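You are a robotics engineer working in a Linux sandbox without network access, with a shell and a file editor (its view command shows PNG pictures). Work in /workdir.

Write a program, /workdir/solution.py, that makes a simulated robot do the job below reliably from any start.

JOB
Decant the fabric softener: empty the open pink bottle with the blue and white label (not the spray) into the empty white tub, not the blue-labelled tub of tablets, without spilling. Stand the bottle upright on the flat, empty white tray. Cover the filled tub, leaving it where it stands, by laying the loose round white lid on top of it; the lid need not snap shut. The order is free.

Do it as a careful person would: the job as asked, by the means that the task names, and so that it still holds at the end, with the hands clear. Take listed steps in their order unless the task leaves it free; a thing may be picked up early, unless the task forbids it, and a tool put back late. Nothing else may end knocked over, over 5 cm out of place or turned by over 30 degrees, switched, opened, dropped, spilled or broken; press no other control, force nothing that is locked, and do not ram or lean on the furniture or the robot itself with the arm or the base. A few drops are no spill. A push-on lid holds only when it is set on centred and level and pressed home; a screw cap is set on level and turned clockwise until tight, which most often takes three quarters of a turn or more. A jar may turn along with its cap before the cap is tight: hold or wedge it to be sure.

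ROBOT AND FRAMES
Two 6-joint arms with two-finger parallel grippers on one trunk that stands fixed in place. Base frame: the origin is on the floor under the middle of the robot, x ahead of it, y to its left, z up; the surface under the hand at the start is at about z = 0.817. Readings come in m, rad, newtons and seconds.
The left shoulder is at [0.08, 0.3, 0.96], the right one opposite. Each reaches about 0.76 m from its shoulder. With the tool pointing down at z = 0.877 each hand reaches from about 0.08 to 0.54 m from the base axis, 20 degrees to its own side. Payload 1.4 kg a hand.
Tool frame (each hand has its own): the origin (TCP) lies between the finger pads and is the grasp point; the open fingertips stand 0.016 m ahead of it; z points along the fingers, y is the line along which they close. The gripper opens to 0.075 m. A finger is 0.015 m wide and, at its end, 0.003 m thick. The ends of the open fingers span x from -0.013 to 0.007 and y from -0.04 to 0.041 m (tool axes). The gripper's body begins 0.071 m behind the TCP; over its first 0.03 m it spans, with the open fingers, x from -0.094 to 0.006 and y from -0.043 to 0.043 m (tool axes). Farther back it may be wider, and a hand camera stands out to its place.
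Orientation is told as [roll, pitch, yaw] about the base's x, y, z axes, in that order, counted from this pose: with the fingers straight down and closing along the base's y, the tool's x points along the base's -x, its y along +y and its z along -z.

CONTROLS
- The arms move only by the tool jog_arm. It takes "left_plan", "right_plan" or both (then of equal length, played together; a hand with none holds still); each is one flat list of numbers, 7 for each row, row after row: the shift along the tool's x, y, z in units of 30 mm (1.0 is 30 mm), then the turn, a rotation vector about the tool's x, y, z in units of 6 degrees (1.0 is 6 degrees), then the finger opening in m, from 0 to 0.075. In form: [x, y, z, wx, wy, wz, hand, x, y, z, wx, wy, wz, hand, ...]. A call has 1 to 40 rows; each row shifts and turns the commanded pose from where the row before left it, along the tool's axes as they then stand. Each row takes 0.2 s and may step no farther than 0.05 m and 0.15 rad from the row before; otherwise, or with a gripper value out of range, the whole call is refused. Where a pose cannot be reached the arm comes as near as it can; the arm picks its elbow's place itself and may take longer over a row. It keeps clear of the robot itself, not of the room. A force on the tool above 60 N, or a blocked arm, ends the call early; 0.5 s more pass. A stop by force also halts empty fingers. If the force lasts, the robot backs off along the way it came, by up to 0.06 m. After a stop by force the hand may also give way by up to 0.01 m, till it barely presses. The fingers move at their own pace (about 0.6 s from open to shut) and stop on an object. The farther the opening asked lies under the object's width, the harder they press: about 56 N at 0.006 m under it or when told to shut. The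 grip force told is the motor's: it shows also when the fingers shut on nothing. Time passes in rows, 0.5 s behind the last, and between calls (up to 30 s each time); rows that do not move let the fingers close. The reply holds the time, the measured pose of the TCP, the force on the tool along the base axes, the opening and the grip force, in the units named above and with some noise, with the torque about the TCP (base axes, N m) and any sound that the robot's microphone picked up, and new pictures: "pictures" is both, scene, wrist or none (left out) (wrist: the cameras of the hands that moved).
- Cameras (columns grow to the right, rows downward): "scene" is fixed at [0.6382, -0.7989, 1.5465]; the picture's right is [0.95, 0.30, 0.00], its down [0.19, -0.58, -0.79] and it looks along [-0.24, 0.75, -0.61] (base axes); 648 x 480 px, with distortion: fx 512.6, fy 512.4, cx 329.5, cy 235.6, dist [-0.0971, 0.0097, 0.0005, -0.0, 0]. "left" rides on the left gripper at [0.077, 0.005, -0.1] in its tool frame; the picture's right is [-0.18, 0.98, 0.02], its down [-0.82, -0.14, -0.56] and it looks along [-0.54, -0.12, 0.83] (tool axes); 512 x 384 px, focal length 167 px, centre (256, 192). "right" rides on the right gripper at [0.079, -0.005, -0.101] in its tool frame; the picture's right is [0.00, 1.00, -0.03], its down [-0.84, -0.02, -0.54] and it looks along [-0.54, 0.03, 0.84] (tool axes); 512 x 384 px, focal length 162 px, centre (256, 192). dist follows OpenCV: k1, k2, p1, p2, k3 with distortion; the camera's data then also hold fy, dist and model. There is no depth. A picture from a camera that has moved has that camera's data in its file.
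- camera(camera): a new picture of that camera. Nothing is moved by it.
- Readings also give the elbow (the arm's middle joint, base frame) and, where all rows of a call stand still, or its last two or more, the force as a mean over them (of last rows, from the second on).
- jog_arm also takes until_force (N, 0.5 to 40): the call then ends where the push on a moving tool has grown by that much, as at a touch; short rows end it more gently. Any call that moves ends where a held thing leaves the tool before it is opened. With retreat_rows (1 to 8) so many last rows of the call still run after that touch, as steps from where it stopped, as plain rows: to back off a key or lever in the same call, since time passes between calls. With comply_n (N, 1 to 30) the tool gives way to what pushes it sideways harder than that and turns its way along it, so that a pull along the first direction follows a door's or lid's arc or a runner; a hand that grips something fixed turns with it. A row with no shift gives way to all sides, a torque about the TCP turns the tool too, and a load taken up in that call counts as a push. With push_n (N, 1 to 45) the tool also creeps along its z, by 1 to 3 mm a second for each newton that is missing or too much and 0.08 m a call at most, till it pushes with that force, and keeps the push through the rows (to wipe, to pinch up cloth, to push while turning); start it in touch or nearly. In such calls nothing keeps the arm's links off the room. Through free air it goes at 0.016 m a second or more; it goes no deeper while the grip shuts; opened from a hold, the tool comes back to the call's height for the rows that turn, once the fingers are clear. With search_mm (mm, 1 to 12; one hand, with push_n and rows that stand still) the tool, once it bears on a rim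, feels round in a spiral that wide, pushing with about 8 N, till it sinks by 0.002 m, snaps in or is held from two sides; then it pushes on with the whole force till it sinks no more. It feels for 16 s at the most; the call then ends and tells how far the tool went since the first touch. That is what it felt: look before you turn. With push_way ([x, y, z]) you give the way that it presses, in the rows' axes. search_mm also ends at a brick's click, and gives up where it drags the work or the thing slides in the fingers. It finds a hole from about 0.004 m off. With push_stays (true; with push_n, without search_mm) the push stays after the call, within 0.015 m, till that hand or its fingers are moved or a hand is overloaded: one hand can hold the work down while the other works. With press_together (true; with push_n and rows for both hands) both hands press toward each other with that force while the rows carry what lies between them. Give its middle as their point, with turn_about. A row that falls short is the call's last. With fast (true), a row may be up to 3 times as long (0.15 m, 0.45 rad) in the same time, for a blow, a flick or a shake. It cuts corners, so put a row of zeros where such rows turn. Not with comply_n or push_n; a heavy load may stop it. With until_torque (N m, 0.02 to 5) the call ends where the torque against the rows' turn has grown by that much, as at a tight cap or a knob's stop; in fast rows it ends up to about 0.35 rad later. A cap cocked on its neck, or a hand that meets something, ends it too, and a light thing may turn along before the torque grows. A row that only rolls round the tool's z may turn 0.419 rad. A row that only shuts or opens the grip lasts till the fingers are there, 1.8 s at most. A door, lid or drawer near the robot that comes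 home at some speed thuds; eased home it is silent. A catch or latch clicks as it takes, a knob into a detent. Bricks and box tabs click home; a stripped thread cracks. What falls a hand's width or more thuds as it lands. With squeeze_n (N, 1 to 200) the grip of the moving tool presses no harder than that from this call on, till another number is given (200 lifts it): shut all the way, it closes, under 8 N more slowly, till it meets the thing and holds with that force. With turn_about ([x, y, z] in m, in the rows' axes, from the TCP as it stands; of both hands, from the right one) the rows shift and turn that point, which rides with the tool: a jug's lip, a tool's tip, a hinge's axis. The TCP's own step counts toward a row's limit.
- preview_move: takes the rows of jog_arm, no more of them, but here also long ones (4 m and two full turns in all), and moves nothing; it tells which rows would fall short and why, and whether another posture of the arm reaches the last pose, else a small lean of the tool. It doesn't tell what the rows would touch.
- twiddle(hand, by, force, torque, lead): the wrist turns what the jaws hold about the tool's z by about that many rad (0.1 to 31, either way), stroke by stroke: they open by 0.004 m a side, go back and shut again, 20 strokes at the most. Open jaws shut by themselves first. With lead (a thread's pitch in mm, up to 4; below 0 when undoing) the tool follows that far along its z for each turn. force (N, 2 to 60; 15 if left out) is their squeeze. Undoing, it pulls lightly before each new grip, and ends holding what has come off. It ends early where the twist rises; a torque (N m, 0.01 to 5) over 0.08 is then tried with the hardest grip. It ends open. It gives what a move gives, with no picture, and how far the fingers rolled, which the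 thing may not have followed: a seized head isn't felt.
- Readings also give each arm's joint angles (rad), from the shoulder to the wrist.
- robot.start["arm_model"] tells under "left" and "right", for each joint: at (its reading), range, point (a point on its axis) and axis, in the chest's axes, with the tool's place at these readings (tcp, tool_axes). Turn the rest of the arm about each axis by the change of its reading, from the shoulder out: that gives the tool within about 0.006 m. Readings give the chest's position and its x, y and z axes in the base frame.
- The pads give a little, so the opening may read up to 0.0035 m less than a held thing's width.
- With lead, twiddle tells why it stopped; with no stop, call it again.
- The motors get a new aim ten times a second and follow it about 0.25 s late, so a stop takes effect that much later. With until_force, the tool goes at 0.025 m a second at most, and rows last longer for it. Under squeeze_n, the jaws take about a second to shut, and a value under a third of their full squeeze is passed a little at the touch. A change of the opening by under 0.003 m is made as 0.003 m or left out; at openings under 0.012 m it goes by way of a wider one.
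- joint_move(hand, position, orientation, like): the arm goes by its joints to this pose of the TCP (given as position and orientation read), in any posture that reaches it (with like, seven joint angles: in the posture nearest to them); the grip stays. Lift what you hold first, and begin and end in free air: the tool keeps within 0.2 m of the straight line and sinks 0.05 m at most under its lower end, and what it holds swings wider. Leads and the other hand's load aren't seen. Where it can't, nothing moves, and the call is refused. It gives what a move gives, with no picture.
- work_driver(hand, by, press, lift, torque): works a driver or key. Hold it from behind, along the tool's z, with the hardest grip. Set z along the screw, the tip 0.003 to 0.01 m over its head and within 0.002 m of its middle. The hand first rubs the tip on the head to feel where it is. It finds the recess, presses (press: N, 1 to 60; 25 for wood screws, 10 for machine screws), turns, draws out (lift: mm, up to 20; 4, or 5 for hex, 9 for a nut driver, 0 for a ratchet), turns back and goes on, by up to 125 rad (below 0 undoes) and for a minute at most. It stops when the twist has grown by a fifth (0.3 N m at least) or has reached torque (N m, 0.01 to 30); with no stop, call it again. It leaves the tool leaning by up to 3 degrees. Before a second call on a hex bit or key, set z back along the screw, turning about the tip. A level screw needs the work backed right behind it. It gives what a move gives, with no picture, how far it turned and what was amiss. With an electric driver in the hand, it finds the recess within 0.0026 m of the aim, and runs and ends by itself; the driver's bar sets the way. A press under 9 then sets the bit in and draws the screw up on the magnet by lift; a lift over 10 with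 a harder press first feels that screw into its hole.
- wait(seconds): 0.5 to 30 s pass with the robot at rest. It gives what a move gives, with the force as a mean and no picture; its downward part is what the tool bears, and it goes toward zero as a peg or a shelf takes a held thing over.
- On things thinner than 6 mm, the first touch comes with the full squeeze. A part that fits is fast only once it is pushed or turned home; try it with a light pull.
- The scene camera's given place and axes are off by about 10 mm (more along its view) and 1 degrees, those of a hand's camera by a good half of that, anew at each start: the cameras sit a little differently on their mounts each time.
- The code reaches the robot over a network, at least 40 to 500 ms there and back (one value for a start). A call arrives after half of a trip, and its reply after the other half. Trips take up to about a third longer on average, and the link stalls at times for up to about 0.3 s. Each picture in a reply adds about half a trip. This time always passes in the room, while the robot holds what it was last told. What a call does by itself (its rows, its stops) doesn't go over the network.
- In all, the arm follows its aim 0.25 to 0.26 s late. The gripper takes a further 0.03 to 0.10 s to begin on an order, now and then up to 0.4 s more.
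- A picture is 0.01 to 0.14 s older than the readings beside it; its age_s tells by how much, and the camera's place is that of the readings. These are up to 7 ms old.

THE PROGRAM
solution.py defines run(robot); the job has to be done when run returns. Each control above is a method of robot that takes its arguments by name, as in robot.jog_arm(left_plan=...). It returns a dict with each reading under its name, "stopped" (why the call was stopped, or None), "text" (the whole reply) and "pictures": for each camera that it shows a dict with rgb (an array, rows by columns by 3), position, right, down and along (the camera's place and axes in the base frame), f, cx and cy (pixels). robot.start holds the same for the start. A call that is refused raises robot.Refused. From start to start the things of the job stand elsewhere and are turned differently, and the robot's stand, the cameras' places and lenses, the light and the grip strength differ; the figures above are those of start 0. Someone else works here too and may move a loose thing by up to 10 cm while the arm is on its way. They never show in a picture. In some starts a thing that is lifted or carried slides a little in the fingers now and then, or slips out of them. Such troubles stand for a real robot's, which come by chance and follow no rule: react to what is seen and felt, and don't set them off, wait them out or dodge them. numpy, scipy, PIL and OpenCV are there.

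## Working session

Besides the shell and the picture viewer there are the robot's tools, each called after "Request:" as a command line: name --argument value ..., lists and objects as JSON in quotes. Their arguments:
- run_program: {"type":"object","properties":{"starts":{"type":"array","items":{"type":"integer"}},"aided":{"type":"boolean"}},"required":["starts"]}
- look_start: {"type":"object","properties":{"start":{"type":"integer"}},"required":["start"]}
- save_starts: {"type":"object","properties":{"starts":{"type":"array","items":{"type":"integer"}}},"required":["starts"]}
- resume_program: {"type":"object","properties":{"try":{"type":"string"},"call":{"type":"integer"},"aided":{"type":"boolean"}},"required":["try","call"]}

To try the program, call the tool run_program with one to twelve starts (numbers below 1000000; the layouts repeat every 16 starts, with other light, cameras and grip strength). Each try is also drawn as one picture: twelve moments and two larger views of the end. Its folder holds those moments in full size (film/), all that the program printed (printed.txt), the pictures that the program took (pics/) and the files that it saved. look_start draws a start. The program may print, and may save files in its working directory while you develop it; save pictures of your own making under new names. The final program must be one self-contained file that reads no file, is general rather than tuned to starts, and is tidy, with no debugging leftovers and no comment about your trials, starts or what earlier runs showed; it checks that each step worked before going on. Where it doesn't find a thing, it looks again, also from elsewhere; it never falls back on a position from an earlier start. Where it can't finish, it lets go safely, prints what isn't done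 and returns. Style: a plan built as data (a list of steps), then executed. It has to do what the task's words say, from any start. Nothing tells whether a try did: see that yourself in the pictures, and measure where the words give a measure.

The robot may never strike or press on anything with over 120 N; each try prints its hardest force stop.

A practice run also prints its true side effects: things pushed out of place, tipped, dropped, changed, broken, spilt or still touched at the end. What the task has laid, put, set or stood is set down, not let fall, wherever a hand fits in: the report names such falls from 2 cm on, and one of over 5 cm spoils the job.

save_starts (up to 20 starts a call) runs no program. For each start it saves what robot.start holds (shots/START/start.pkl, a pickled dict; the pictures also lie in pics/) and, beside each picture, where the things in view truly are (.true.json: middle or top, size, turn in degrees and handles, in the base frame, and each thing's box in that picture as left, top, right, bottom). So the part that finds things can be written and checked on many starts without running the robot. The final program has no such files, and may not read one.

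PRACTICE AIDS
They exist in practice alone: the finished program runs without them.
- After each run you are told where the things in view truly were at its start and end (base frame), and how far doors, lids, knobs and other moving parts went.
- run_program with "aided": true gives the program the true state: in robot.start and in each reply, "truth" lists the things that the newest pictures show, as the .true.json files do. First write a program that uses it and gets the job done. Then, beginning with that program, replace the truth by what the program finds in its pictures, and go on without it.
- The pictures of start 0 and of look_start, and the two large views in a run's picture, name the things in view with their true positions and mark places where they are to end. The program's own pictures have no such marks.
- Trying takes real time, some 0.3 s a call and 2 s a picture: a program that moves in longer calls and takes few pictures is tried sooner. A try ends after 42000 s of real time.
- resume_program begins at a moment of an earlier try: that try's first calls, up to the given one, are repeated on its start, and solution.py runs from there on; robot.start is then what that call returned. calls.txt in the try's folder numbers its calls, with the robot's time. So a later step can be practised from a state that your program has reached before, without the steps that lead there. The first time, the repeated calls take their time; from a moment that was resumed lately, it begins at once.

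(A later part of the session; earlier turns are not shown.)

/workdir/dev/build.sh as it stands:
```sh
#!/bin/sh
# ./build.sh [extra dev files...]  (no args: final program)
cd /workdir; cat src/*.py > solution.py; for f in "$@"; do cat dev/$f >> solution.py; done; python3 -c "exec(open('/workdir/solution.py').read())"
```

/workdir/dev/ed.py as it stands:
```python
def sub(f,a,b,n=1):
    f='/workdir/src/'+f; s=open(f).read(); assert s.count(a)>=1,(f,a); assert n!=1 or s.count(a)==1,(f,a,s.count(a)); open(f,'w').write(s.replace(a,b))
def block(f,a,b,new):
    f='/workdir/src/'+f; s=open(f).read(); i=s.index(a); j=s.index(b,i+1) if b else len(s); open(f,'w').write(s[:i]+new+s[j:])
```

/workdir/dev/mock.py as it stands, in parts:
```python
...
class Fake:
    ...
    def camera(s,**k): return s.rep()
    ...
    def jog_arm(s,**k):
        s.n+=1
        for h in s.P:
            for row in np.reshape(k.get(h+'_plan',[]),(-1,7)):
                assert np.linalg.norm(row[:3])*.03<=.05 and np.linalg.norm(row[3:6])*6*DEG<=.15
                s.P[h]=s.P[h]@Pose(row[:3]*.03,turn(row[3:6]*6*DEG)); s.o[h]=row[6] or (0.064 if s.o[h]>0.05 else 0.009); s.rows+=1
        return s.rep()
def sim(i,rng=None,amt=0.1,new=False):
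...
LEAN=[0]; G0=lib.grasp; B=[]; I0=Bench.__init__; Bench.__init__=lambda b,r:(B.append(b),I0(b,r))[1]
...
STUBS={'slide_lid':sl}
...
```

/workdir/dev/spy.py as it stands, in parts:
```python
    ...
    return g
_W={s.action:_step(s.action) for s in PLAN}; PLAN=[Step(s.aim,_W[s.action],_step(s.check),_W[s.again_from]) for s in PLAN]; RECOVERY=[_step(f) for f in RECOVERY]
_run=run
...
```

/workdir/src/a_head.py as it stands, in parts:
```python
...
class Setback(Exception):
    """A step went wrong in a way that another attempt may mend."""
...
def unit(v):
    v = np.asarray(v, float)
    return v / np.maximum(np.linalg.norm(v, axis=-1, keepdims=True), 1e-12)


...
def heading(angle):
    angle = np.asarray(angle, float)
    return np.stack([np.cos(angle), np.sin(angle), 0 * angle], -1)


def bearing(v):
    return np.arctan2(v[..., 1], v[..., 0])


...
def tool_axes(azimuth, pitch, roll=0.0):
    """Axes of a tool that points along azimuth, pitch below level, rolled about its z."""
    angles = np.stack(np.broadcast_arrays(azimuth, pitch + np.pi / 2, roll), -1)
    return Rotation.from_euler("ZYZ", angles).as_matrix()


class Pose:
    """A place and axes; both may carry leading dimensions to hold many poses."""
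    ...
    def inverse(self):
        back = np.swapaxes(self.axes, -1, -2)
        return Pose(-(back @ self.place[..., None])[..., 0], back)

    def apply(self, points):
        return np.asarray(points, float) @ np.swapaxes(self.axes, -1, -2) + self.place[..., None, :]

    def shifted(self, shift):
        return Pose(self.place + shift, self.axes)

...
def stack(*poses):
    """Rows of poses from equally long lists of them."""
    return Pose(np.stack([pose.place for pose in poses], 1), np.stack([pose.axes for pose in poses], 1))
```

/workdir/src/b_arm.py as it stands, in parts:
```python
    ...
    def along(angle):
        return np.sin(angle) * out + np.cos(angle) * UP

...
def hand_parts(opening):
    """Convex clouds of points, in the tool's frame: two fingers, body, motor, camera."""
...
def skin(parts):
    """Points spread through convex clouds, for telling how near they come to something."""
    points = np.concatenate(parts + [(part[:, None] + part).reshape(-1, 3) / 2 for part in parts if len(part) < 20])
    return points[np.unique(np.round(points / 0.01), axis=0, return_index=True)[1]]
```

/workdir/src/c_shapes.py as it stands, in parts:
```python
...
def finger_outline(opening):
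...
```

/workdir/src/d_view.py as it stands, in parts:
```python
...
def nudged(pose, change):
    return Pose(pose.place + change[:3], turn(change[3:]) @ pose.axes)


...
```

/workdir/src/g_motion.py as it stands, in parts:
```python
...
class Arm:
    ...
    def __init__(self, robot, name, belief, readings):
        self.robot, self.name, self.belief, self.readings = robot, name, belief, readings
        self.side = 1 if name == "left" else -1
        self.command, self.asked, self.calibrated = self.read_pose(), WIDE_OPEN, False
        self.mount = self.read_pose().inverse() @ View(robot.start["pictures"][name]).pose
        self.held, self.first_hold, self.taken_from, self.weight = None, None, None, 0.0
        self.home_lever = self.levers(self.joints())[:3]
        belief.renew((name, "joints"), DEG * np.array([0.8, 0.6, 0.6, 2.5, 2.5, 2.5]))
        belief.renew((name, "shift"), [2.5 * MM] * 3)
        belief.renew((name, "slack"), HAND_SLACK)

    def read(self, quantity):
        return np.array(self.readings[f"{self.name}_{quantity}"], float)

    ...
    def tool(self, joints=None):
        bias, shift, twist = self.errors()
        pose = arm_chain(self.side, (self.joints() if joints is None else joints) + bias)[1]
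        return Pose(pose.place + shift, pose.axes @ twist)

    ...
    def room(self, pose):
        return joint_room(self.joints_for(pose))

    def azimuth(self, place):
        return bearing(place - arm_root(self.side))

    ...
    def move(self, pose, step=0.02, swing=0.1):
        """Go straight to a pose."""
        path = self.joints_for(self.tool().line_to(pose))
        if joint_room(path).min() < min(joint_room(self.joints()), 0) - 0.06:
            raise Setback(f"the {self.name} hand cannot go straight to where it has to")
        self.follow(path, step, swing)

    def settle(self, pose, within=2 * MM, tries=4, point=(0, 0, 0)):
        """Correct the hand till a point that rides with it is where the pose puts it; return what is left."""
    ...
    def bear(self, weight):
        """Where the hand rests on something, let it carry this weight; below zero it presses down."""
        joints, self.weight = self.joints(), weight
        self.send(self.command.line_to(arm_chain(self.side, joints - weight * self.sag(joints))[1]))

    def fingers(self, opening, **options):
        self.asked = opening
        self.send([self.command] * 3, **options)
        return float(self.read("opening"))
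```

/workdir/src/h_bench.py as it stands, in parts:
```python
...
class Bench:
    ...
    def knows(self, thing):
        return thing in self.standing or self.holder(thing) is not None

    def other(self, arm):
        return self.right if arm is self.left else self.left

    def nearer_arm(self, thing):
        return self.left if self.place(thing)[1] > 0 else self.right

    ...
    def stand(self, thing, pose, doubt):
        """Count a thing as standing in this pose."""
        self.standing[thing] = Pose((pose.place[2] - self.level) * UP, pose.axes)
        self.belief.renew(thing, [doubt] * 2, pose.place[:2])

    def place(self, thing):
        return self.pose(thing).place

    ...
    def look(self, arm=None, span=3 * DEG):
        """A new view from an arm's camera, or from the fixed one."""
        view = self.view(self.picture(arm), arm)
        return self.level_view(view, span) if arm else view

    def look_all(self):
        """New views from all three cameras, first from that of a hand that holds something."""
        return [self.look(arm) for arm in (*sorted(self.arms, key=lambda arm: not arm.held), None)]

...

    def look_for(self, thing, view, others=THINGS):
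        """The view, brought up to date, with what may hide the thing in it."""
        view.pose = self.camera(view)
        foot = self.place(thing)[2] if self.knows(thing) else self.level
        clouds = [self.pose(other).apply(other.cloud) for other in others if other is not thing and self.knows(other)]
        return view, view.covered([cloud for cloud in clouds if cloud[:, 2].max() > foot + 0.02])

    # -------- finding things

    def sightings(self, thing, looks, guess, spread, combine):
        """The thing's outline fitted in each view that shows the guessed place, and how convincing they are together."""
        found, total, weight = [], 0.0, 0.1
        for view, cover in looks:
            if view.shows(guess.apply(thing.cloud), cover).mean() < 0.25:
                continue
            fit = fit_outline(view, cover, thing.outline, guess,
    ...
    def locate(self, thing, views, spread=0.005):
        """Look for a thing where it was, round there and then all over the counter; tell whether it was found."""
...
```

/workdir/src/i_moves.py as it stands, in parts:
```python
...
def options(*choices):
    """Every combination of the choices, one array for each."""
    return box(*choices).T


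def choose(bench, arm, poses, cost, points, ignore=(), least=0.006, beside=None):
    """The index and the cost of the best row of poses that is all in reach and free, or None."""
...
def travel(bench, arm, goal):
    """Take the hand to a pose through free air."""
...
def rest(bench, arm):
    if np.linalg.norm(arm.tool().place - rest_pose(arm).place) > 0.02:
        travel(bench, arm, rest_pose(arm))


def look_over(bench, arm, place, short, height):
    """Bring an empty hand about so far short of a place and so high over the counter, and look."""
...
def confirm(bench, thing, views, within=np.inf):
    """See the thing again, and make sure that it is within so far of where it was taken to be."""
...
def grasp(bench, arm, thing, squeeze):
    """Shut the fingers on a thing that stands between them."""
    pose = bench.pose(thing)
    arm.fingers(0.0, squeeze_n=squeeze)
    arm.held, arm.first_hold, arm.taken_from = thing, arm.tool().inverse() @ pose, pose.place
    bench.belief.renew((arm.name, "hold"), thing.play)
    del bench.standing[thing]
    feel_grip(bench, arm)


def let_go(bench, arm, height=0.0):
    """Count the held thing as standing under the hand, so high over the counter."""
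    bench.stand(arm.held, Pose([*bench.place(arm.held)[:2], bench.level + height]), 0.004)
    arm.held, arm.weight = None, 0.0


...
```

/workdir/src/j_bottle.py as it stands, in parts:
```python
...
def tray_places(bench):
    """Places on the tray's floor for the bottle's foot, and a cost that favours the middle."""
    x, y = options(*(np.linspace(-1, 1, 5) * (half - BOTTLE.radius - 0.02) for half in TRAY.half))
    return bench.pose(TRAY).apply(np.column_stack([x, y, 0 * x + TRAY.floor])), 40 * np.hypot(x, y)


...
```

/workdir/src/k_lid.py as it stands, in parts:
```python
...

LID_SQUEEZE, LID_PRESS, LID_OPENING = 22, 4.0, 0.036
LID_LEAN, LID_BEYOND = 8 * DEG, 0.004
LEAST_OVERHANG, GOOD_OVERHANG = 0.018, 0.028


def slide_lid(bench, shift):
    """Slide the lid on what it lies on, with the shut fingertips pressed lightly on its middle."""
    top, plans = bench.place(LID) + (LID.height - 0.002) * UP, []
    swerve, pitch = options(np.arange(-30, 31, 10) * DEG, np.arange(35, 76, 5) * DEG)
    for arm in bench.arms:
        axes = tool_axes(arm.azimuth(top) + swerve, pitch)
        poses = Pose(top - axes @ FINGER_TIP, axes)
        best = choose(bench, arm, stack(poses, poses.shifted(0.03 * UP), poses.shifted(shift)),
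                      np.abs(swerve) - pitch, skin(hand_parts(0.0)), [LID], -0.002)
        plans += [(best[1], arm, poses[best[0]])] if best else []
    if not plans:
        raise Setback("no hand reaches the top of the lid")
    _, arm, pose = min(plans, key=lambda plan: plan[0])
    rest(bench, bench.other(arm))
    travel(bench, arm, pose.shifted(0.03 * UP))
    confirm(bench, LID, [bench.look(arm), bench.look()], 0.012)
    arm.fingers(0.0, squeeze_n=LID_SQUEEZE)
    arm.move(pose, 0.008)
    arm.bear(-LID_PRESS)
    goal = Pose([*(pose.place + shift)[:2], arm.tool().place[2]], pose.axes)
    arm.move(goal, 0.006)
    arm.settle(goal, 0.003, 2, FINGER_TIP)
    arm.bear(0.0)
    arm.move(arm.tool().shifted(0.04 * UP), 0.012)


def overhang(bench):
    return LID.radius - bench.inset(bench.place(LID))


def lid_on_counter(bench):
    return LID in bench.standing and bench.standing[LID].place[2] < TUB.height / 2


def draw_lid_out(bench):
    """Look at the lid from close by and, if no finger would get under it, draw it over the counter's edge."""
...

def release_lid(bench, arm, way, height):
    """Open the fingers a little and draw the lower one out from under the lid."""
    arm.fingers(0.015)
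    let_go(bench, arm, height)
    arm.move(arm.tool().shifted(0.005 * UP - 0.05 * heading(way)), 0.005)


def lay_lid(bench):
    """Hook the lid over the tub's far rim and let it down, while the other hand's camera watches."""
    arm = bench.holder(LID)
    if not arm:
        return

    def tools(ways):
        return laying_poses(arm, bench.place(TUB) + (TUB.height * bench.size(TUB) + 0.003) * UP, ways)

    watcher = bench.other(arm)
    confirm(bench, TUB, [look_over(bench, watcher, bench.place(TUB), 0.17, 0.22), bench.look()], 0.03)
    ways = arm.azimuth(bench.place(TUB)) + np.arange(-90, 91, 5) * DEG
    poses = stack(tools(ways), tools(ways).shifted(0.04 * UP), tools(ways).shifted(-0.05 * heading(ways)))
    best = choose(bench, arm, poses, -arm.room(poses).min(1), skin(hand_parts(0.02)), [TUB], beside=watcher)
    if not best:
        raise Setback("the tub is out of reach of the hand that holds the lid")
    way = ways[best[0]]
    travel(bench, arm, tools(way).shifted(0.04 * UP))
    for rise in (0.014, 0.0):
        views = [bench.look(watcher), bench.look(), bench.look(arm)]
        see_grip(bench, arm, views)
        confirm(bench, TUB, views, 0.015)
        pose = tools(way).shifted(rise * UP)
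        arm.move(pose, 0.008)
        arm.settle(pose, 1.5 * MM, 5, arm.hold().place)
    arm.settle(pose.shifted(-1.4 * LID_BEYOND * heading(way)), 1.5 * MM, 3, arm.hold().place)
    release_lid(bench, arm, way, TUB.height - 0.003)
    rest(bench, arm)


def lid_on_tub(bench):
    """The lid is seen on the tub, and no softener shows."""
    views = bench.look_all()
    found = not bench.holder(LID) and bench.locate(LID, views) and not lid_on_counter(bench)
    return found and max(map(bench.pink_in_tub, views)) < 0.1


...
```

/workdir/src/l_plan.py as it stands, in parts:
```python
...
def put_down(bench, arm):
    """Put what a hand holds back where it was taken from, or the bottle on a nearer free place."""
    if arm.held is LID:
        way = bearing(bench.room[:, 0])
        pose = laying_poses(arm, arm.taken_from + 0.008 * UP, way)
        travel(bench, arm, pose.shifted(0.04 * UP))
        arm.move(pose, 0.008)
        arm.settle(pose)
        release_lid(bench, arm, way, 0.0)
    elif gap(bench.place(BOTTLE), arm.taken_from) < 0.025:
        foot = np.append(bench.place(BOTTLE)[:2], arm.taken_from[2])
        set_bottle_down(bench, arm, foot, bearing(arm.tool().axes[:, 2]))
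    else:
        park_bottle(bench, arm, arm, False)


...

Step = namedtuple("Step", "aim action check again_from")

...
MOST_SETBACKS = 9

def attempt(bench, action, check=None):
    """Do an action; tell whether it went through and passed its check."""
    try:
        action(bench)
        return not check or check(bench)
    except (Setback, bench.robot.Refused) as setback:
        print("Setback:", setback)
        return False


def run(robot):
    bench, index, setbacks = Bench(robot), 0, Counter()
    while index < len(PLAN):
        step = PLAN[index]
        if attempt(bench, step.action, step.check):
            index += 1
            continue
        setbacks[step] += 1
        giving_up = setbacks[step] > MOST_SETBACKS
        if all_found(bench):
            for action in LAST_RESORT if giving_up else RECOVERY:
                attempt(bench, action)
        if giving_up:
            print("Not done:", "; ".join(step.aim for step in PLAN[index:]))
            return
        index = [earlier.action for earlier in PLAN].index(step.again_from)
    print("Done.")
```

Request:
resume_program --try "017_start128" --call 223 --aided true

```text
start 128: the program ran to its end; ended at 310 s after 7 calls; force stops 0; side effects: the hand isn't clear of paste tub/cap; picture: runs/020_start128/film.png
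truly, at the start (base frame, m): pink softener bottle middle [0.628, 0.057, 0.911], turned 9.0 degrees; soap paste tub middle [0.509, -0.071, 0.866], turned 144.0 degrees; enamel soap tray middle [0.615, 0.24, 0.825], turned 156.0 degrees; lid middle [0.465, -0.332, 0.822], turned 175.0 degrees; scrub brush middle [0.701, -0.168, 0.836], turned -150.0 degrees; jaw of peg tray one middle [0.774, 0.192, 0.826], turned to -0.0 degrees (shut 0.0, open 17.0); red clothes peg middle [0.783, 0.188, 0.826], turned -98.0 degrees; jaw of peg tray two middle [0.766, 0.101, 0.826], turned to -0.0 degrees (shut 0.0, open 17.0); jaw of peg tray three middle [0.804, 0.189, 0.826], turned to -0.0 degrees (shut 0.0, open 17.0); beige clothes peg middle [0.776, 0.099, 0.826], turned -93.0 degrees; green clothes peg middle [0.813, 0.186, 0.826], turned -95.0 degrees; tablet drawer middle [0.698, 0.516, 0.646], slid to 0.0 (shut 0.0, open 0.368); wad of soap ends middle [0.762, -0.559, 0.839], turned -95.0 degrees
truly, at the end (base frame, m): pink softener bottle middle [0.616, 0.239, 0.915], turned 36.0 degrees; soap paste tub middle [0.479, -0.086, 0.866], turned 142.0 degrees; enamel soap tray middle [0.615, 0.24, 0.825], turned 156.0 degrees; lid middle [0.481, -0.085, 0.918], turned -159.0 degrees; scrub brush middle [0.701, -0.168, 0.836], turned -150.0 degrees; blue soap bar middle [0.789, -0.042, 0.832], turned -94.0 degrees; jaw of peg tray two middle [0.766, 0.101, 0.826], turned to -0.0 degrees (shut 0.0, open 17.0); beige clothes peg middle [0.776, 0.099, 0.826], turned -93.0 degrees
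truly, parts that move: jaw of peg tray one turns from 0 (shut) to 17 (open) degrees: -0 at the start, -0 to -0 on the way, -0 at the end; jaw of peg tray two turns from 0 (shut) to 17 (open) degrees: -0 at the start, -0 to -0 on the way, -0 at the end; jaw of peg tray three turns from 0 (shut) to 17 (open) degrees: -0 at the start, -0 to -0 on the way, -0 at the end; tablet drawer slides from 0 (shut) to 368 (open) mm: 0 at the start, 0 to 0 on the way, 0 at the end; jaw of peg tray four turns from 0 (shut) to 17 (open) degrees: -0 at the start, -0 to -0 on the way, -0 at the end; jaw of peg tray six turns from 0 (shut) to 17 (open) degrees: -0 at the start, -0 to -0 on the way, -0 at the end
s lid-tool [ 63.  23. -19.] lid-tub [ 1.  0. 56.] 9 tub 0.481
open lid-tool [ 62.  23. -27.] lid-tub [ 1.  1. 56.] 9 tub 0.48
turn lid-tool [ 60.  21. -24.] lid-tub [ 2.  0. 55.] 8 tub 0.479
0 lid-tool [ 60.  22. -28.] lid-tub [ 2.  0. 57.] 10 tub 0.479
1 lid-tool [ 66.  25. -29.] lid-tub [ 2.  1. 56.] 9 tub 0.479
2 lid-tool [ 71.  26. -33.] lid-tub [ 2.  1. 52.] 4 tub 0.479
3 lid-tool [ 75.  28. -33.] lid-tub [ 2.  1. 52.] 4 tub 0.479
4 lid-tool [ 79.  31. -35.] lid-tub [ 2.  1. 52.] 4 tub 0.479
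```

```bash
cd /workdir && cat > dev/x1.py <<'E'
import numpy as np
from scipy.spatial.transform import Rotation as R
def show(tag,r):
    T={x['name']:x for x in r.get('truth') or []}; p=np.array(r['right_position']); l=np.array(T['lid']['centre']); t=np.array(T['soap paste tub']['centre'])
    if tag is not None: print(tag,'lid-tool',np.round((l-p)*1000),'lid-tub',np.round((l-t)*1000),T['lid']['tilt'],'tub',t[0])
    return t[0],(l-p)[0]
def run(robot):
    A=np.eye(3); way=np.array([-0.6,0,0.8]); up=np.array([0,1.,0])
    def go(tag,shift,rot,op,n=1):
        nonlocal A
        rows=[]
        for k in range(n):
            rows+=[*(A.T@shift/n/0.03),*(A.T@rot/n/6),op]; A=R.from_rotvec(np.radians(rot)/n).as_matrix()@A
        return show(tag,robot.jog_arm(right_plan=[float(v) for v in rows],turn_about=[0,-op/2,0]))
    Z=np.zeros(3); show('s',robot.start)
    go('open',0.0075*up,Z,0.03,2)
    for k,rot in enumerate(ROTS):
        t0,_=go('turn %d'%k,0.006*way,rot,0.03,4)
        for i in range(12):
            t,d=go(None,-0.003*way,Z,0.03)
            if t<t0-0.0025 or d>0.08: break
        go('  end',Z,Z,0.03)
        if d>0.08: break
E
(cat dev/x1.py; echo "ROTS=np.outer([0,0,7,7,7],[0.8,0,0.6])") > solution.py
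```

```text
(no output)
```

Request:
resume_program --try "017_start128" --call 223 --aided true

```text
start 128: the program ran to its end; ended at 325 s after 24 calls; force stops 0; side effects: paste tub hangs over the edge; the hand isn't clear of paste tub/cap; picture: runs/021_start128/film.png
truly, at the start (base frame, m): pink softener bottle middle [0.628, 0.057, 0.911], turned 9.0 degrees; soap paste tub middle [0.509, -0.071, 0.866], turned 144.0 degrees; enamel soap tray middle [0.615, 0.24, 0.825], turned 156.0 degrees; lid middle [0.465, -0.332, 0.822], turned 175.0 degrees; scrub brush middle [0.701, -0.168, 0.836], turned -150.0 degrees; jaw of peg tray one middle [0.774, 0.192, 0.826], turned to -0.0 degrees (shut 0.0, open 17.0); red clothes peg middle [0.783, 0.188, 0.826], turned -98.0 degrees; jaw of peg tray two middle [0.766, 0.101, 0.826], turned to -0.0 degrees (shut 0.0, open 17.0); jaw of peg tray three middle [0.804, 0.189, 0.826], turned to -0.0 degrees (shut 0.0, open 17.0); beige clothes peg middle [0.776, 0.099, 0.826], turned -93.0 degrees; green clothes peg middle [0.813, 0.186, 0.826], turned -95.0 degrees; tablet drawer middle [0.698, 0.516, 0.646], slid to 0.0 (shut 0.0, open 0.368); wad of soap ends middle [0.762, -0.559, 0.839], turned -95.0 degrees
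truly, at the end (base frame, m): pink softener bottle middle [0.616, 0.239, 0.915], turned 36.0 degrees; soap paste tub middle [0.469, -0.091, 0.866], turned 141.0 degrees; enamel soap tray middle [0.615, 0.24, 0.825], turned 156.0 degrees; lid middle [0.471, -0.09, 0.918], turned -160.0 degrees; scrub brush middle [0.701, -0.168, 0.836], turned -150.0 degrees; blue soap bar middle [0.789, -0.042, 0.832], turned -94.0 degrees; jaw of peg tray two middle [0.766, 0.101, 0.826], turned to -0.0 degrees (shut 0.0, open 17.0)
truly, parts that move: jaw of peg tray one turns from 0 (shut) to 17 (open) degrees: -0 at the start, -0 to -0 on the way, -0 at the end; jaw of peg tray two turns from 0 (shut) to 17 (open) degrees: -0 at the start, -0 to -0 on the way, -0 at the end; jaw of peg tray three turns from 0 (shut) to 17 (open) degrees: -0 at the start, -0 to -0 on the way, -0 at the end; tablet drawer slides from 0 (shut) to 368 (open) mm: 0 at the start, 0 to 0 on the way, 0 at the end; jaw of peg tray four turns from 0 (shut) to 17 (open) degrees: -0 at the start, -0 to -0 on the way, -0 at the end; jaw of peg tray six turns from 0 (shut) to 17 (open) degrees: -0 at the start, -0 to -0 on the way, -0 at the end
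s lid-tool [ 63.  23. -19.] lid-tub [ 1.  0. 56.] 9 tub 0.481
open lid-tool [ 62.  23. -27.] lid-tub [ 1.  1. 56.] 9 tub 0.48
turn 0 lid-tool [ 63.  21. -28.] lid-tub [ 6.  1. 58.] 12 tub 0.48
  end lid-tool [ 62.  23. -26.] lid-tub [ 1.  1. 57.] 10 tub 0.476
turn 1 lid-tool [ 63.  22. -27.] lid-tub [ 3.  1. 58.] 11 tub 0.476
  end lid-tool [ 62.  22. -27.] lid-tub [ 1.  0. 57.] 10 tub 0.47
turn 2 lid-tool [ 61.  21. -27.] lid-tub [ 3.  1. 56.] 10 tub 0.469
  end lid-tool [ 81.  30. -36.] lid-tub [ 2.  1. 52.] 4 tub 0.469
```

```bash
cd /workdir && grep -E "lean|locate (lid|tub)" runs/017_start129/trace.txt | grep -B2 lean | grep -v '^--' | head -24 | cut -c1-130; cat dev/t21.py | head -30; sed -n 1,200p dev/mock.py | cut -c1-220
```

```text
429 567.3 locate lid True r0.77/1.0X s0.58/1.0 [ 0.645 -0.075  0.907] tilt 0.0 err [ 3. 10. -4.] ttilt 6
429 567.3 locate tub True r0.79/0.8X r0.79/0.8 s0.73/0.8 [ 0.638 -0.091  0.857] tilt 0.0 err [10.  5. -2.] ttilt 0
429 567.3 lean [4.9 3.6 0. ]
443 588.0 locate lid True r0.69/1.0 s0.55/1.0 [ 0.648 -0.077  0.908] tilt 0.0 err [ 5.  8. -3.] ttilt 6
443 588.0 locate tub True r0.78/0.8 s0.74/0.8 [ 0.634 -0.091  0.858] tilt 0.0 err [ 5.  5. -1.] ttilt 0
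443 588.0 lean [4.7 3.4 0. ]
457 608.8 locate lid True r0.74/1.0 s0.55/1.0 [ 0.648 -0.078  0.908] tilt 0.0 err [ 5.  7. -3.] ttilt 6
457 608.8 locate tub True r0.76/0.8 s0.73/0.8 [ 0.633 -0.092  0.858] tilt 0.0 err [ 4.  4. -1.] ttilt 0
457 608.8 lean [4.7 3.5 0. ]
470 626.2 locate lid True r0.74/1.0 s0.56/1.0 [ 0.648 -0.079  0.908] tilt 0.0 err [ 5.  6. -3.] ttilt 6
470 626.2 locate tub True r0.79/0.8 s0.73/0.8 [ 0.633 -0.092  0.858] tilt 0.0 err [ 4.  4. -1.] ttilt 0
470 626.2 lean [4.6 3.3 0. ]
484 647.1 locate lid True r0.73/1.0X s0.56/1.0 [ 0.646 -0.077  0.908] tilt 0.0 err [ 3.  9. -3.] ttilt 6
484 647.1 locate tub True r0.80/0.8 s0.71/0.8 [ 0.633 -0.092  0.858] tilt 0.0 err [ 4.  4. -1.] ttilt 0
484 647.1 lean [4.8 3.2 0. ]
498 668.2 locate lid True r0.71/1.0 s0.58/1.0 [ 0.648 -0.08   0.909] tilt 0.0 err [ 7.  7. -2.] ttilt 6
498 668.2 locate tub True r0.78/0.8 s0.73/0.8 [ 0.633 -0.092  0.859] tilt 0.0 err [ 4.  3. -0.] ttilt 0
498 668.2 lean [4.5 3.2 0. ]
511 685.7 locate lid True r0.75/1.0 s0.59/1.0 [ 0.647 -0.082  0.909] tilt 0.0 err [ 6.  5. -2.] ttilt 6
511 685.7 locate tub True r0.78/0.8 s0.72/0.8 [ 0.633 -0.092  0.859] tilt 0.0 err [ 4.  3. -0.] ttilt 0
511 685.7 lean [4.7 3.5 0. ]
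525 707.0 locate lid True r0.75/1.0 s0.60/1.0 [ 0.647 -0.082  0.909] tilt 0.0 err [ 4.  4. -2.] ttilt 6
525 707.0 locate tub True r0.77/0.8 s0.73/0.8 [ 0.633 -0.092  0.859] tilt 0.0 err [ 4.  3. -0.] ttilt 0
525 707.0 lean [4.7 3.1 0. ]
# tilt fit of the laid lid from the logged last views
from lib import *
ims=[]
for run in sys.argv[1:]:
    L=load(run); F=pickle.load(open(f'/workdir/runs/{run}/fits.pkl','rb')); F=[f for f in F if f[2]=='lid']; last=F[-1][0]; out=[]; done=set()
    for i,cam,_,vp,va,fp,fa,sup,ok in F:
        if abs(i-last)>2 or i in done: continue
        done.add(i); v=View(L[i][2]['pictures'][cam]); v.pose=Pose(vp,va)
        f=fit_outline(v,None,LID.outline,Pose(fp,fa),spread_of(0.003,(4*DEG,4*DEG,0)),3000); n=f.pose.axes[:,2]
        out.append('%s %.2f->%.2f n(%.1f,%.1f)'%(cam[0],sup,f.support,n[0]/DEG,n[1]/DEG))
        ims.append(crop(v,TUB,Pose(fp-0.093*UP),300,dots=False))
        T=[t for t in L[i][2].get('truth',[]) if t['name']=='lid']
    print(run,T and T[0]['tilt'],' | '.join(sorted(out)))
mont(ims[:12],6,'/workdir/v/m.png')
from lib import *
import lib, traceback
class Fake:
    Refused=ValueError
    def __init__(s,st):
        s.start=st; s.P={h:rpose(st,h) for h in('left','right')}; s.o={h:0.075 for h in s.P}; s.n=0; s.rows=0; s.room=9
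    def rep(s):
        r={'stopped':None,'text':'','pictures':s.start['pictures']}
        for h,p in s.P.items(): r[h+'_position']=p.place; r[h+'_orientation']=Rotation.from_matrix(p.axes*[-1,1,-1]).as_euler('xyz'); r[h+'_opening']=s.o[h]
        b=B[-1] if B else None; a=b and b.holder(BOTTLE)
        if a:
            z=(a.tool(solve_joints(a.side,s.P[a.name]))@a.hold()).place[2]-b.level-0.002
            if z<0: r[a.name+'_position']=r[a.name+'_position']-z*UP
        return r
    def camera(s,**k): return s.rep()
    wait=camera
    def jog_arm(s,**k):
        s.n+=1
        for h in s.P:
            for row in np.reshape(k.get(h+'_plan',[]),(-1,7)):
                assert np.linalg.norm(row[:3])*.03<=.05 and np.linalg.norm(row[3:6])*6*DEG<=.15
                s.P[h]=s.P[h]@Pose(row[:3]*.03,turn(row[3:6]*6*DEG)); s.o[h]=row[6] or (0.064 if s.o[h]>0.05 else 0.009); s.rows+=1
        return s.rep()
def sim(i,rng=None,amt=0.1,new=False):
    st=pickle.load(open(f'../shots/{i}/start.pkl','rb')); T=truth(i); P={t:tpose(T,t) for t in (BOTTLE,TUB,LID,TRAY)}; psi=(T[NL]['yaw']%360-180)*DEG; ev=[]; edge=P[LID].place*[1,1,0]-0.039*heading(psi)
    if new:
        U=rng.uniform; psi=U(-8,8)*DEG; rb=np.array([U(-.5,-.445),U(.245,.355),0]); z=U(.808,.832); R=turn(psi*UP); edge=-rb[0]*heading(psi)
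        while 1:
            Q={LID:(.039,0),BOTTLE:(U(.03,.225),U(.31,.45)),TUB:(U(.055,.185),U(.15,.275)),TRAY:(U(.07,.15),U(.5,.67))}
            P={t:Pose(R@(np.array([*q,z])-rb),turn(U(0,7)*UP) if t is TRAY else None) for t,q in Q.items()}
            if gap(Q[BOTTLE],Q[TUB])>0.125 and gap(Q[BOTTLE],Q[TRAY])>0.125 and TRAY.distance(P[TRAY].inverse().apply([P[BOTTLE].place]))[0]>0.05: break
        ev.append(' '.join('%s%s'%(t.name[:2],P[t].place[:2]) for t in P))
    if rng and amt:
        t=[BOTTLE,TUB,LID,TRAY][rng.integers(4)]
        while 1:
            p=P[t].shifted(heading(rng.uniform(0,7))*rng.uniform(0.3,1)*amt); ins=(p.place-edge)@heading(psi)
            if 0.3-t.radius>ins>(0.03 if t is LID else t.radius*.8) and all(gap(p.place,P[o].place)>min(t.radius,.08)+min(o.radius,.08)+0.02 for o in P if o is not t): break
        P[t]=p; ev.append(f'[{t.name}->{p.place[:2]}]')
    class V: pass
    Bench.view=lambda b,*a:V(); Bench.level_view=lambda b,v,*a:v; Bench.calibrate=lambda *a:True; Bench.check_hold=lambda *a:True; Bench.look_for=lambda b,t,v:(v,None)
    BI={h:(rng.normal(0,1,6)*DEG*np.array([.8,.6,.6,3,3,3]) if rng else np.zeros(6)) for h in('left','right')}
    def fe(b,*a): [b.belief.renew((h,'joints'),[1e-3]*6,BI[h]) for h in BI]; b.belief.renew('room',[1e-3],psi); b.belief.renew('level',[1e-3],P[LID].place[2]); b.edge=heading(psi)*(edge@heading(psi))
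    def loc(b,t,*a,**k):
        if t not in b.standing: b.stand(t,P[t],1e-3)
        return True
    Bench.lean=lambda *a:LEAN[0]*np.array([1.,0,0]); Bench.find_edge=fe; Bench.locate=loc; Bench.pink_in_tub=lambda b,v:0.05
    for k,v in STUBS.items(): setattr(lib,k,v)
    def g(b,arm,t,*a):
        z=arm.tool().axes[:,2]; ev.append('%s:%s p%.0f a%.0f'%(arm.name[0],t.name[0],-np.arcsin(z[2])/DEG,(bearing(z)-arm.azimuth(arm.tool().place))/DEG)); return G0(b,arm,t,*a)
    lib.grasp=g; lib.print=lambda *a:ev.append(' '.join(map(str,a)))
    r=Fake(st); t0=time.time(); w=r.wait
    def wt(**k):
        b=B[-1]
        if b.holder(BOTTLE): ev.append('tilt%.0f'%(b.pose(BOTTLE).tilt()/DEG))
        return w()
    r.wait=wt
    try: lib.run(r)
    except Exception: print(traceback.format_exc()[-600:]); sys.exit()
    print(i,'%.0fs'%(time.time()-t0),' | '.join(e for k,e in enumerate(ev) if e not in ev[:k])[:330])
LEAN=[0]; G0=lib.grasp; B=[]; I0=Bench.__init__; Bench.__init__=lambda b,r:(B.append(b),I0(b,r))[1]
S0=lib.slide_lid
def sl(b,shift): S0(b,shift); b.stand(LID,b.pose(LID).shifted(shift),1e-3); lib.print('slid')
STUBS={'slide_lid':sl}
if __name__=='__main__':
    if sys.argv[1]=='r':
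        for k in range(int(sys.argv[2]),int(sys.argv[3])): print(k,end=': '); sim(k%16,np.random.default_rng(k))
    elif sys.argv[1] in 'nm':
        for k in range(int(sys.argv[2]),int(sys.argv[3])): print(k,end=': '); sim(k%16,np.random.default_rng(k),0.1*(sys.argv[1]=='m'),True)
    else:
        for i in sys.argv[1:]: sim(int(i))
```

```bash
cd /workdir && cp -r src src_ctx4 && python3 - <<'E'
import sys; sys.path.insert(0,'dev')
from ed import *
block('k_lid.py','LID_SQUEEZE, LID_PRESS','def overhang(bench)','''LID_SQUEEZE, LID_PRESS, LID_OPENING = 22, 4.0, 0.036
LID_LEAN, LID_BEYOND, LID_SEAT = 8 * DEG, 0.004, TUB.height - 0.003
LEAST_OVERHANG, GOOD_OVERHANG = 0.018, 0.028


def plan_stroke(bench, starts, shift):
    """The arm and its first pose for a stroke of the shut fingers, or None; starts gives places for tool axes."""
    swerve, pitch = options(np.arange(-30, 31, 10) * DEG, np.arange(35, 76, 5) * DEG)
    plans = []
    for arm in bench.arms:
        axes = tool_axes(arm.azimuth(bench.place(LID)) + swerve, pitch)
        poses = Pose(starts(axes), axes)
        best = choose(bench, arm, stack(poses, poses.shifted(0.03 * UP), poses.shifted(shift)),
                      np.abs(swerve) - pitch, skin(hand_parts(0.0)[2:]), least=0.002)
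        plans += [(best[1], arm, poses[best[0]])] if best else []
    return min(plans, key=lambda plan: plan[0])[1:] if plans else None


def begin_stroke(bench, arm, pose):
    """Come down to a pose with the fingers shut, after a last look at the lid."""
    rest(bench, bench.other(arm))
    travel(bench, arm, pose.shifted(0.03 * UP))
    confirm(bench, LID, [bench.look(arm), bench.look()], 0.012)
    arm.fingers(0.0, squeeze_n=LID_SQUEEZE)
    arm.move(pose, 0.008)


def slide_lid(bench, shift):
    """Slide the lid over the counter, with the fingertips pressed lightly on its middle."""
    top = bench.place(LID) + (LID.height - 0.002) * UP
    plan = plan_stroke(bench, lambda axes: top - axes @ FINGER_TIP, shift)
    if not plan:
        raise Setback("no hand reaches the top of the lid")
    arm, pose = plan
    begin_stroke(bench, arm, pose)
    arm.bear(-LID_PRESS)
    goal = Pose([*(pose.place + shift)[:2], arm.tool().place[2]], pose.axes)
    arm.move(goal, 0.006)
    arm.settle(goal, 0.003, 2, FINGER_TIP)
    arm.bear(0.0)
    arm.move(arm.tool().shifted(0.04 * UP), 0.012)


''')
block('k_lid.py','def release_lid(','def lay_lid(','''def ease_lid(arm, pose, ahead):
    """Open the upper finger further and dip both, so that the lid's skirt can slide off; return the new pose."""
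    for _ in range(2):
        arm.asked = min(float(arm.read("opening")) + 0.008, WIDE_OPEN)
        pose = nudged(pose, np.append(0.004 * UP, 6 * DEG * np.cross(UP, ahead)))
        arm.move(pose, 0.005, 0.05)
    return pose


def release_lid(bench, arm, ahead):
    """Draw the lower finger out from under the lid bit by bit, easing it again if the tub comes along."""
    pose, caught = arm.tool(), True
    let_go(bench, arm, LID_SEAT)
    for _ in range(8):
        tub = bench.place(TUB)
        pose = (ease_lid(arm, pose, ahead) if caught else pose).shifted(0.012 * (0.2 * UP - ahead))
        arm.move(pose, 0.005)
        bench.locate(TUB, [bench.look(bench.other(arm)), bench.look()])
        caught = gap(tub, bench.place(TUB)) > 0.006
        if gap(pose.place, bench.place(TUB)) > LID.radius + 0.03:
            return


''')
sub('k_lid.py','release_lid(bench, arm, way, TUB.height - 0.003)','release_lid(bench, arm, heading(way))')
block('k_lid.py','def lid_on_tub(',None,'''def lid_on_tub(bench, views=()):
    """No softener shows in the tub, and the lid is seen on it."""
    views = views or bench.look_all()
    confirm(bench, TUB, views)
    covered = max(map(bench.pink_in_tub, views)) < 0.1
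    bench.stand(LID, Pose(bench.place(TUB) + covered * LID_SEAT * UP), 0.015)
    return bench.locate(LID, views) and not lid_on_counter(bench)


def push_lid_home(bench, out):
    """Push the lid's edge in from the side where it stands out over the tub, if a hand gets there."""
    edge, shift = bench.place(LID) + LID.radius * out, bench.place(TUB) - bench.place(LID)
    shift = (shift @ out - 0.016) * out

    def starts(axes):
        points = finger_outline(0.0).points @ np.swapaxes(axes, 1, 2)
        lowest = points[..., 2].min(1, keepdims=True)
        inmost = np.where(points[..., 2] < lowest + 0.009, points @ out, np.inf).min(1, keepdims=True)
        return edge + (0.012 - inmost) * out - (lowest + 0.004) * UP

    plan = plan_stroke(bench, starts, shift)
    if plan:
        arm, pose = plan
        begin_stroke(bench, arm, pose)
        arm.settle(pose)
        arm.move(pose.shifted(shift), 0.004)
        arm.settle(pose.shifted(shift), tries=2)
        arm.move(pose.shifted(0.04 * UP), 0.012)


def centre_lid(bench):
    """Where the lid lies off centre, or with one side up on the tub's rim, push it home."""
    arm = bench.nearer_arm(TUB)
    for pushes_left in (2, 1, 0):
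        rest(bench, bench.other(arm))
        view = look_over(bench, arm, bench.place(TUB), 0.1, 0.22)
        if not lid_on_tub(bench, [view, bench.look()]):
            raise Setback("the lid is not on the tub")
        offset, lean = (bench.place(LID) - bench.place(TUB)) * [1, 1, 0], bench.lean(LID, view)
        if not pushes_left or (lid_centred(bench) and np.linalg.norm(lean) < 3 * DEG):
            return
        push_lid_home(bench, unit(offset + 0.1 * lean))


def lid_centred(bench):
    return gap(bench.place(LID), bench.place(TUB)) < 0.012


''')
block('l_plan.py','        way = bearing(bench.room[:, 0])','    elif gap(bench.place(BOTTLE)','''        travel(bench, arm, arm.taken_at.shifted(0.04 * UP))
        arm.move(arm.taken_at.shifted(0.003 * UP), 0.008)
        arm.fingers(LID_OPENING)
        let_go(bench, arm)
        arm.move(arm.taken_at.shifted(-0.04 * bench.room[:, 0]), 0.012)
''')
sub('i_moves.py','''    arm.held, arm.first_hold, arm.taken_from = thing, arm.tool().inverse() @ pose, pose.place
''','''    arm.held, arm.first_hold = thing, arm.tool().inverse() @ pose
    arm.taken_at, arm.taken_from = arm.tool(), pose.place
''')
sub('g_motion.py','''        self.held, self.first_hold, self.taken_from, self.weight = None, None, None, 0.0
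''','''        self.held, self.weight = None, 0.0
        self.first_hold = self.taken_at = self.taken_from = None
''')
block('l_plan.py','Step = namedtuple','def attempt(','''Step = namedtuple("Step", "aim action check again_from attempts")

PLAN = [
    Step("set up the hands' cameras", prepare_cameras, cameras_ready, prepare_cameras, 4),
    Step("find the bottle, the tub, the lid and the tray", survey, all_found, survey, 4),
    Step("take up the bottle", take_bottle, ready_to_pour, take_bottle, 12),
    Step("empty the bottle into the tub", pour, bottle_emptied, take_bottle, 6),
    Step("stand the bottle on the tray", stand_bottle, bottle_on_tray, stand_bottle, 10),
    Step("get at the lid's edge", draw_lid_out, lid_at_hand, draw_lid_out, 6),
    Step("take up the lid", take_lid, lid_lifted, draw_lid_out, 10),
    Step("lay the lid on the tub", lay_lid, lid_on_tub, draw_lid_out, 6),
    Step("centre the lid", centre_lid, lid_centred, draw_lid_out, 2),
    Step("bring the hands clear", clear_hands, hands_clear, clear_hands, 3),
]
RECOVERY = [secure_loads, withdraw, survey]
LAST_RESORT = [secure_loads, empty_hands, withdraw, clear_hands]


''')
sub('l_plan.py','setbacks[step] > MOST_SETBACKS','setbacks[step] >= step.attempts')
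E
cat > dev/fault.py <<'E'

# ======== development: injected faults
import os as _os, re as _re
_m=_re.search(r'start(\d+)',_os.getcwd()); _K=int(_m[1])%4 if _m else -1
_done=set()
def _once(k): return k not in _done and not _done.add(k)
_hw=holds_well; _bad=[None]
def holds_well(arm):
    if _bad[0] is not None and _bad[0] is arm.taken_from: return False
    b=_S.bench
    if (_K==2 and arm.held is LID and gap(b.place(LID),b.place(TUB))<0.03 and _once('hl')):
        _bad[0]=arm.taken_from; _S.p('FAULT hold'); return False
    return _hw(arm)
_rl=release_lid
def release_lid(b,arm,ahead):
    if _K in (0,1,3):
        d={0:0.008,1:0.022,3:0.015}[_K]*heading(bearing(ahead)+{0:0,1:0.5,3:-1.5}[_K]); arm.move(arm.tool().shifted(0.005*UP*(_K>0)),0.005); arm.settle(arm.tool().shifted(d)); _S.p('FAULT lid off')
    _rl(b,arm,ahead)
E
cat dev/lib.py | head -20; dev/build.sh; cd dev; python3 mock.py 0 1 2 3 4 5 6 7 8 9 10 11 12 13 14 15
```

```text
import glob as _g, pickle, time, sys
for _f in sorted(_g.glob('/workdir/src/*.py')): exec(compile(open(_f).read(),_f,'exec'))
from mont import mont
from lay import truth,NB,NT,NY,NL
np.set_printoptions(precision=2,suppress=True,linewidth=220)
def rpose(r,h): return Pose(r[h+'_position'],Rotation.from_euler('xyz',r[h+'_orientation']).as_matrix()@np.diag([-1.,1,-1]))
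def load(run): return pickle.load(open(f'/workdir/runs/{run}/log.pkl','rb'))
NAMES={'bottle':NB,'tub':NT,'tray':NY,'lid':NL}
def tpose(T,s):
    t=T[NAMES[s.name]]; return Pose([t['centre'][0],t['centre'][1],t['foot_top_z'][0]],turn([0,0,t['yaw']*DEG]) if s.name=='tray' else None)
def crop(view,shape,pose,size=256,cover=None,dots=True,outline=None):
    o=outline or shape.outline((view.pose.place-pose.place)@pose.axes); P=pose.apply(o.points); uv=view.project(P); ok=view.shows(P,cover)
    w=np.clip(uv,0,view.rgb.shape[1::-1]); lo,hi=w.min(0),w.max(0); c=(lo+hi)/2; s=size/((hi-lo).max()*1.2+6)
    M=np.array([[s,0,size/2-s*c[0]],[0,s,size/2-s*c[1]]]); im=cv2.warpAffine(view.rgb[:,:,::-1],M,(size,size),flags=cv2.INTER_CUBIC)
    if dots:
        for p,k in zip(uv*s+M[:,2],ok): cv2.circle(im,tuple(np.round(p*16).astype(int).tolist()),10,(0,255,0) if k else (0,0,255),-1,cv2.LINE_AA,4)
    return im
def views():
    D=pickle.load(open('/workdir/v/views.pkl','rb')); out={}
    for k,d in D.items():
0 1s l:b p19 a-0 | tilt130 | r:l p12 a38 | Done.
1 1s l:b p14 a-0 | tilt124 | r:l p14 a33 | Done.
2 1s l:b p19 a-0 | tilt125 | r:l p12 a35 | Done.
3 1s l:b p19 a-0 | tilt130 | r:l p10 a35 | Done.
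4 1s l:b p19 a-0 | tilt130 | r:l p10 a39 | Done.
5 1s r:b p19 a-0 | tilt130 | r:l p10 a38 | Done.
6 1s l:b p19 a-0 | tilt130 | r:l p10 a39 | Done.
7 1s l:b p19 a0 | tilt130 | r:l p10 a39 | Done.
8 1s l:b p19 a0 | tilt130 | r:l p14 a32 | Done.
9 1s l:b p19 a-0 | tilt130 | r:l p10 a37 | Done.
10 1s r:b p14 a0 | tilt130 | r:l p10 a39 | Done.
11 1s l:b p14 a-0 | tilt127 | r:l p12 a33 | Done.
12 1s l:b p19 a-0 | tilt130 | r:l p16 a33 | Done.
13 1s l:b p14 a0 | tilt124 | r:l p10 a40 | Done.
14 1s l:b p14 a0 | tilt124 | r:l p10 a40 | Done.
15 1s l:b p19 a-0 | tilt130 | r:l p12 a34 | Done.
```

```bash
cd /workdir && python3 - <<'E'
import sys; sys.path.insert(0,'dev')
from ed import *
block('h_bench.py','    def look_for(','    # -------- finding things','''    def look_for(self, thing, view, others=THINGS):
        """The view, brought up to date, with what may hide the thing in it; a raised lid counts as in front."""
        view.pose, clouds = self.camera(view), []
        foot = self.place(thing)[2] if self.knows(thing) else self.level
        for other in filter(self.knows, others):
            cloud = self.pose(other).apply(other.cloud)
            if other is not thing and cloud[:, 2].max() > foot + 0.02:
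                clouds.append((cloud + view.pose.place) / 2 if other is LID else cloud)
        return view, view.covered(clouds)

''')
sub('j_bottle.py','BOTTLE.radius - 0.02)','BOTTLE.radius - 0.024)')
E
dev/build.sh spy.py fault.py; cd dev; cat > t23.py <<'E'
import mock,lib,sys,numpy as np
mock.LEAN[0]=0.08
P0=lib.plan_stroke
def ps(b,*a):
    r=P0(b,*a); lib.print('stroke',r and '%s p%.0f'%(r[0].name[0],-np.degrees(np.arcsin(r[1].axes[2,2])))); return r
mock.STUBS['plan_stroke']=ps
for i in range(16): mock.sim(i)
E
python3 t23.py
```

```text
0 1s l:b p19 a-0 | tilt130 | r:l p12 a38 | stroke r p55 | Done.
1 1s l:b p14 a-0 | tilt124 | r:l p14 a33 | stroke None | Done.
2 1s l:b p19 a-0 | tilt125 | r:l p12 a35 | stroke None | Done.
3 1s l:b p19 a-0 | tilt130 | r:l p10 a35 | stroke l p40 | Done.
4 1s l:b p19 a-0 | tilt130 | r:l p10 a39 | stroke r p45 | Done.
5 1s r:b p19 a-0 | tilt130 | r:l p10 a38 | stroke r p40 | Done.
6 1s l:b p19 a-0 | tilt130 | r:l p10 a39 | stroke r p35 | Done.
7 1s l:b p19 a0 | tilt130 | r:l p10 a39 | stroke r p40 | Done.
8 1s l:b p19 a0 | tilt130 | r:l p14 a32 | stroke r p50 | Done.
9 1s l:b p19 a-0 | tilt130 | r:l p10 a37 | stroke l p35 | Done.
10 2s r:b p14 a0 | tilt130 | l:b p19 a0 | r:l p10 a39 | stroke r p40 | Done.
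11 1s l:b p14 a-0 | tilt127 | r:l p12 a33 | stroke r p35 | Done.
12 1s l:b p19 a-0 | tilt130 | r:l p16 a33 | stroke r p40 | Done.
13 1s l:b p14 a0 | tilt124 | r:l p10 a40 | stroke r p35 | Done.
14 1s l:b p14 a0 | tilt124 | r:l p10 a40 | stroke r p50 | Done.
15 1s l:b p19 a-0 | tilt130 | r:l p12 a34 | stroke r p45 | Done.Traceback (most recent call last):
  File "<string>", line 1, in <module>
    exec(open('/workdir/solution.py').read())
    ~~~~^^^^^^^^^^^^^^^^^^^^^^^^^^^^^^^^^^^^^
  File "<string>", line 1814, in <module>
TypeError: Step.__new__() missing 1 required positional argument: 'attempts'
```

```bash
cd /workdir && sed -i 's/_step(s.check),_W\[s.again_from\]) for s in PLAN/_step(s.check),_W[s.again_from],s.attempts) for s in PLAN/' dev/spy.py && dev/build.sh spy.py fault.py
```

```text
(no output)
```

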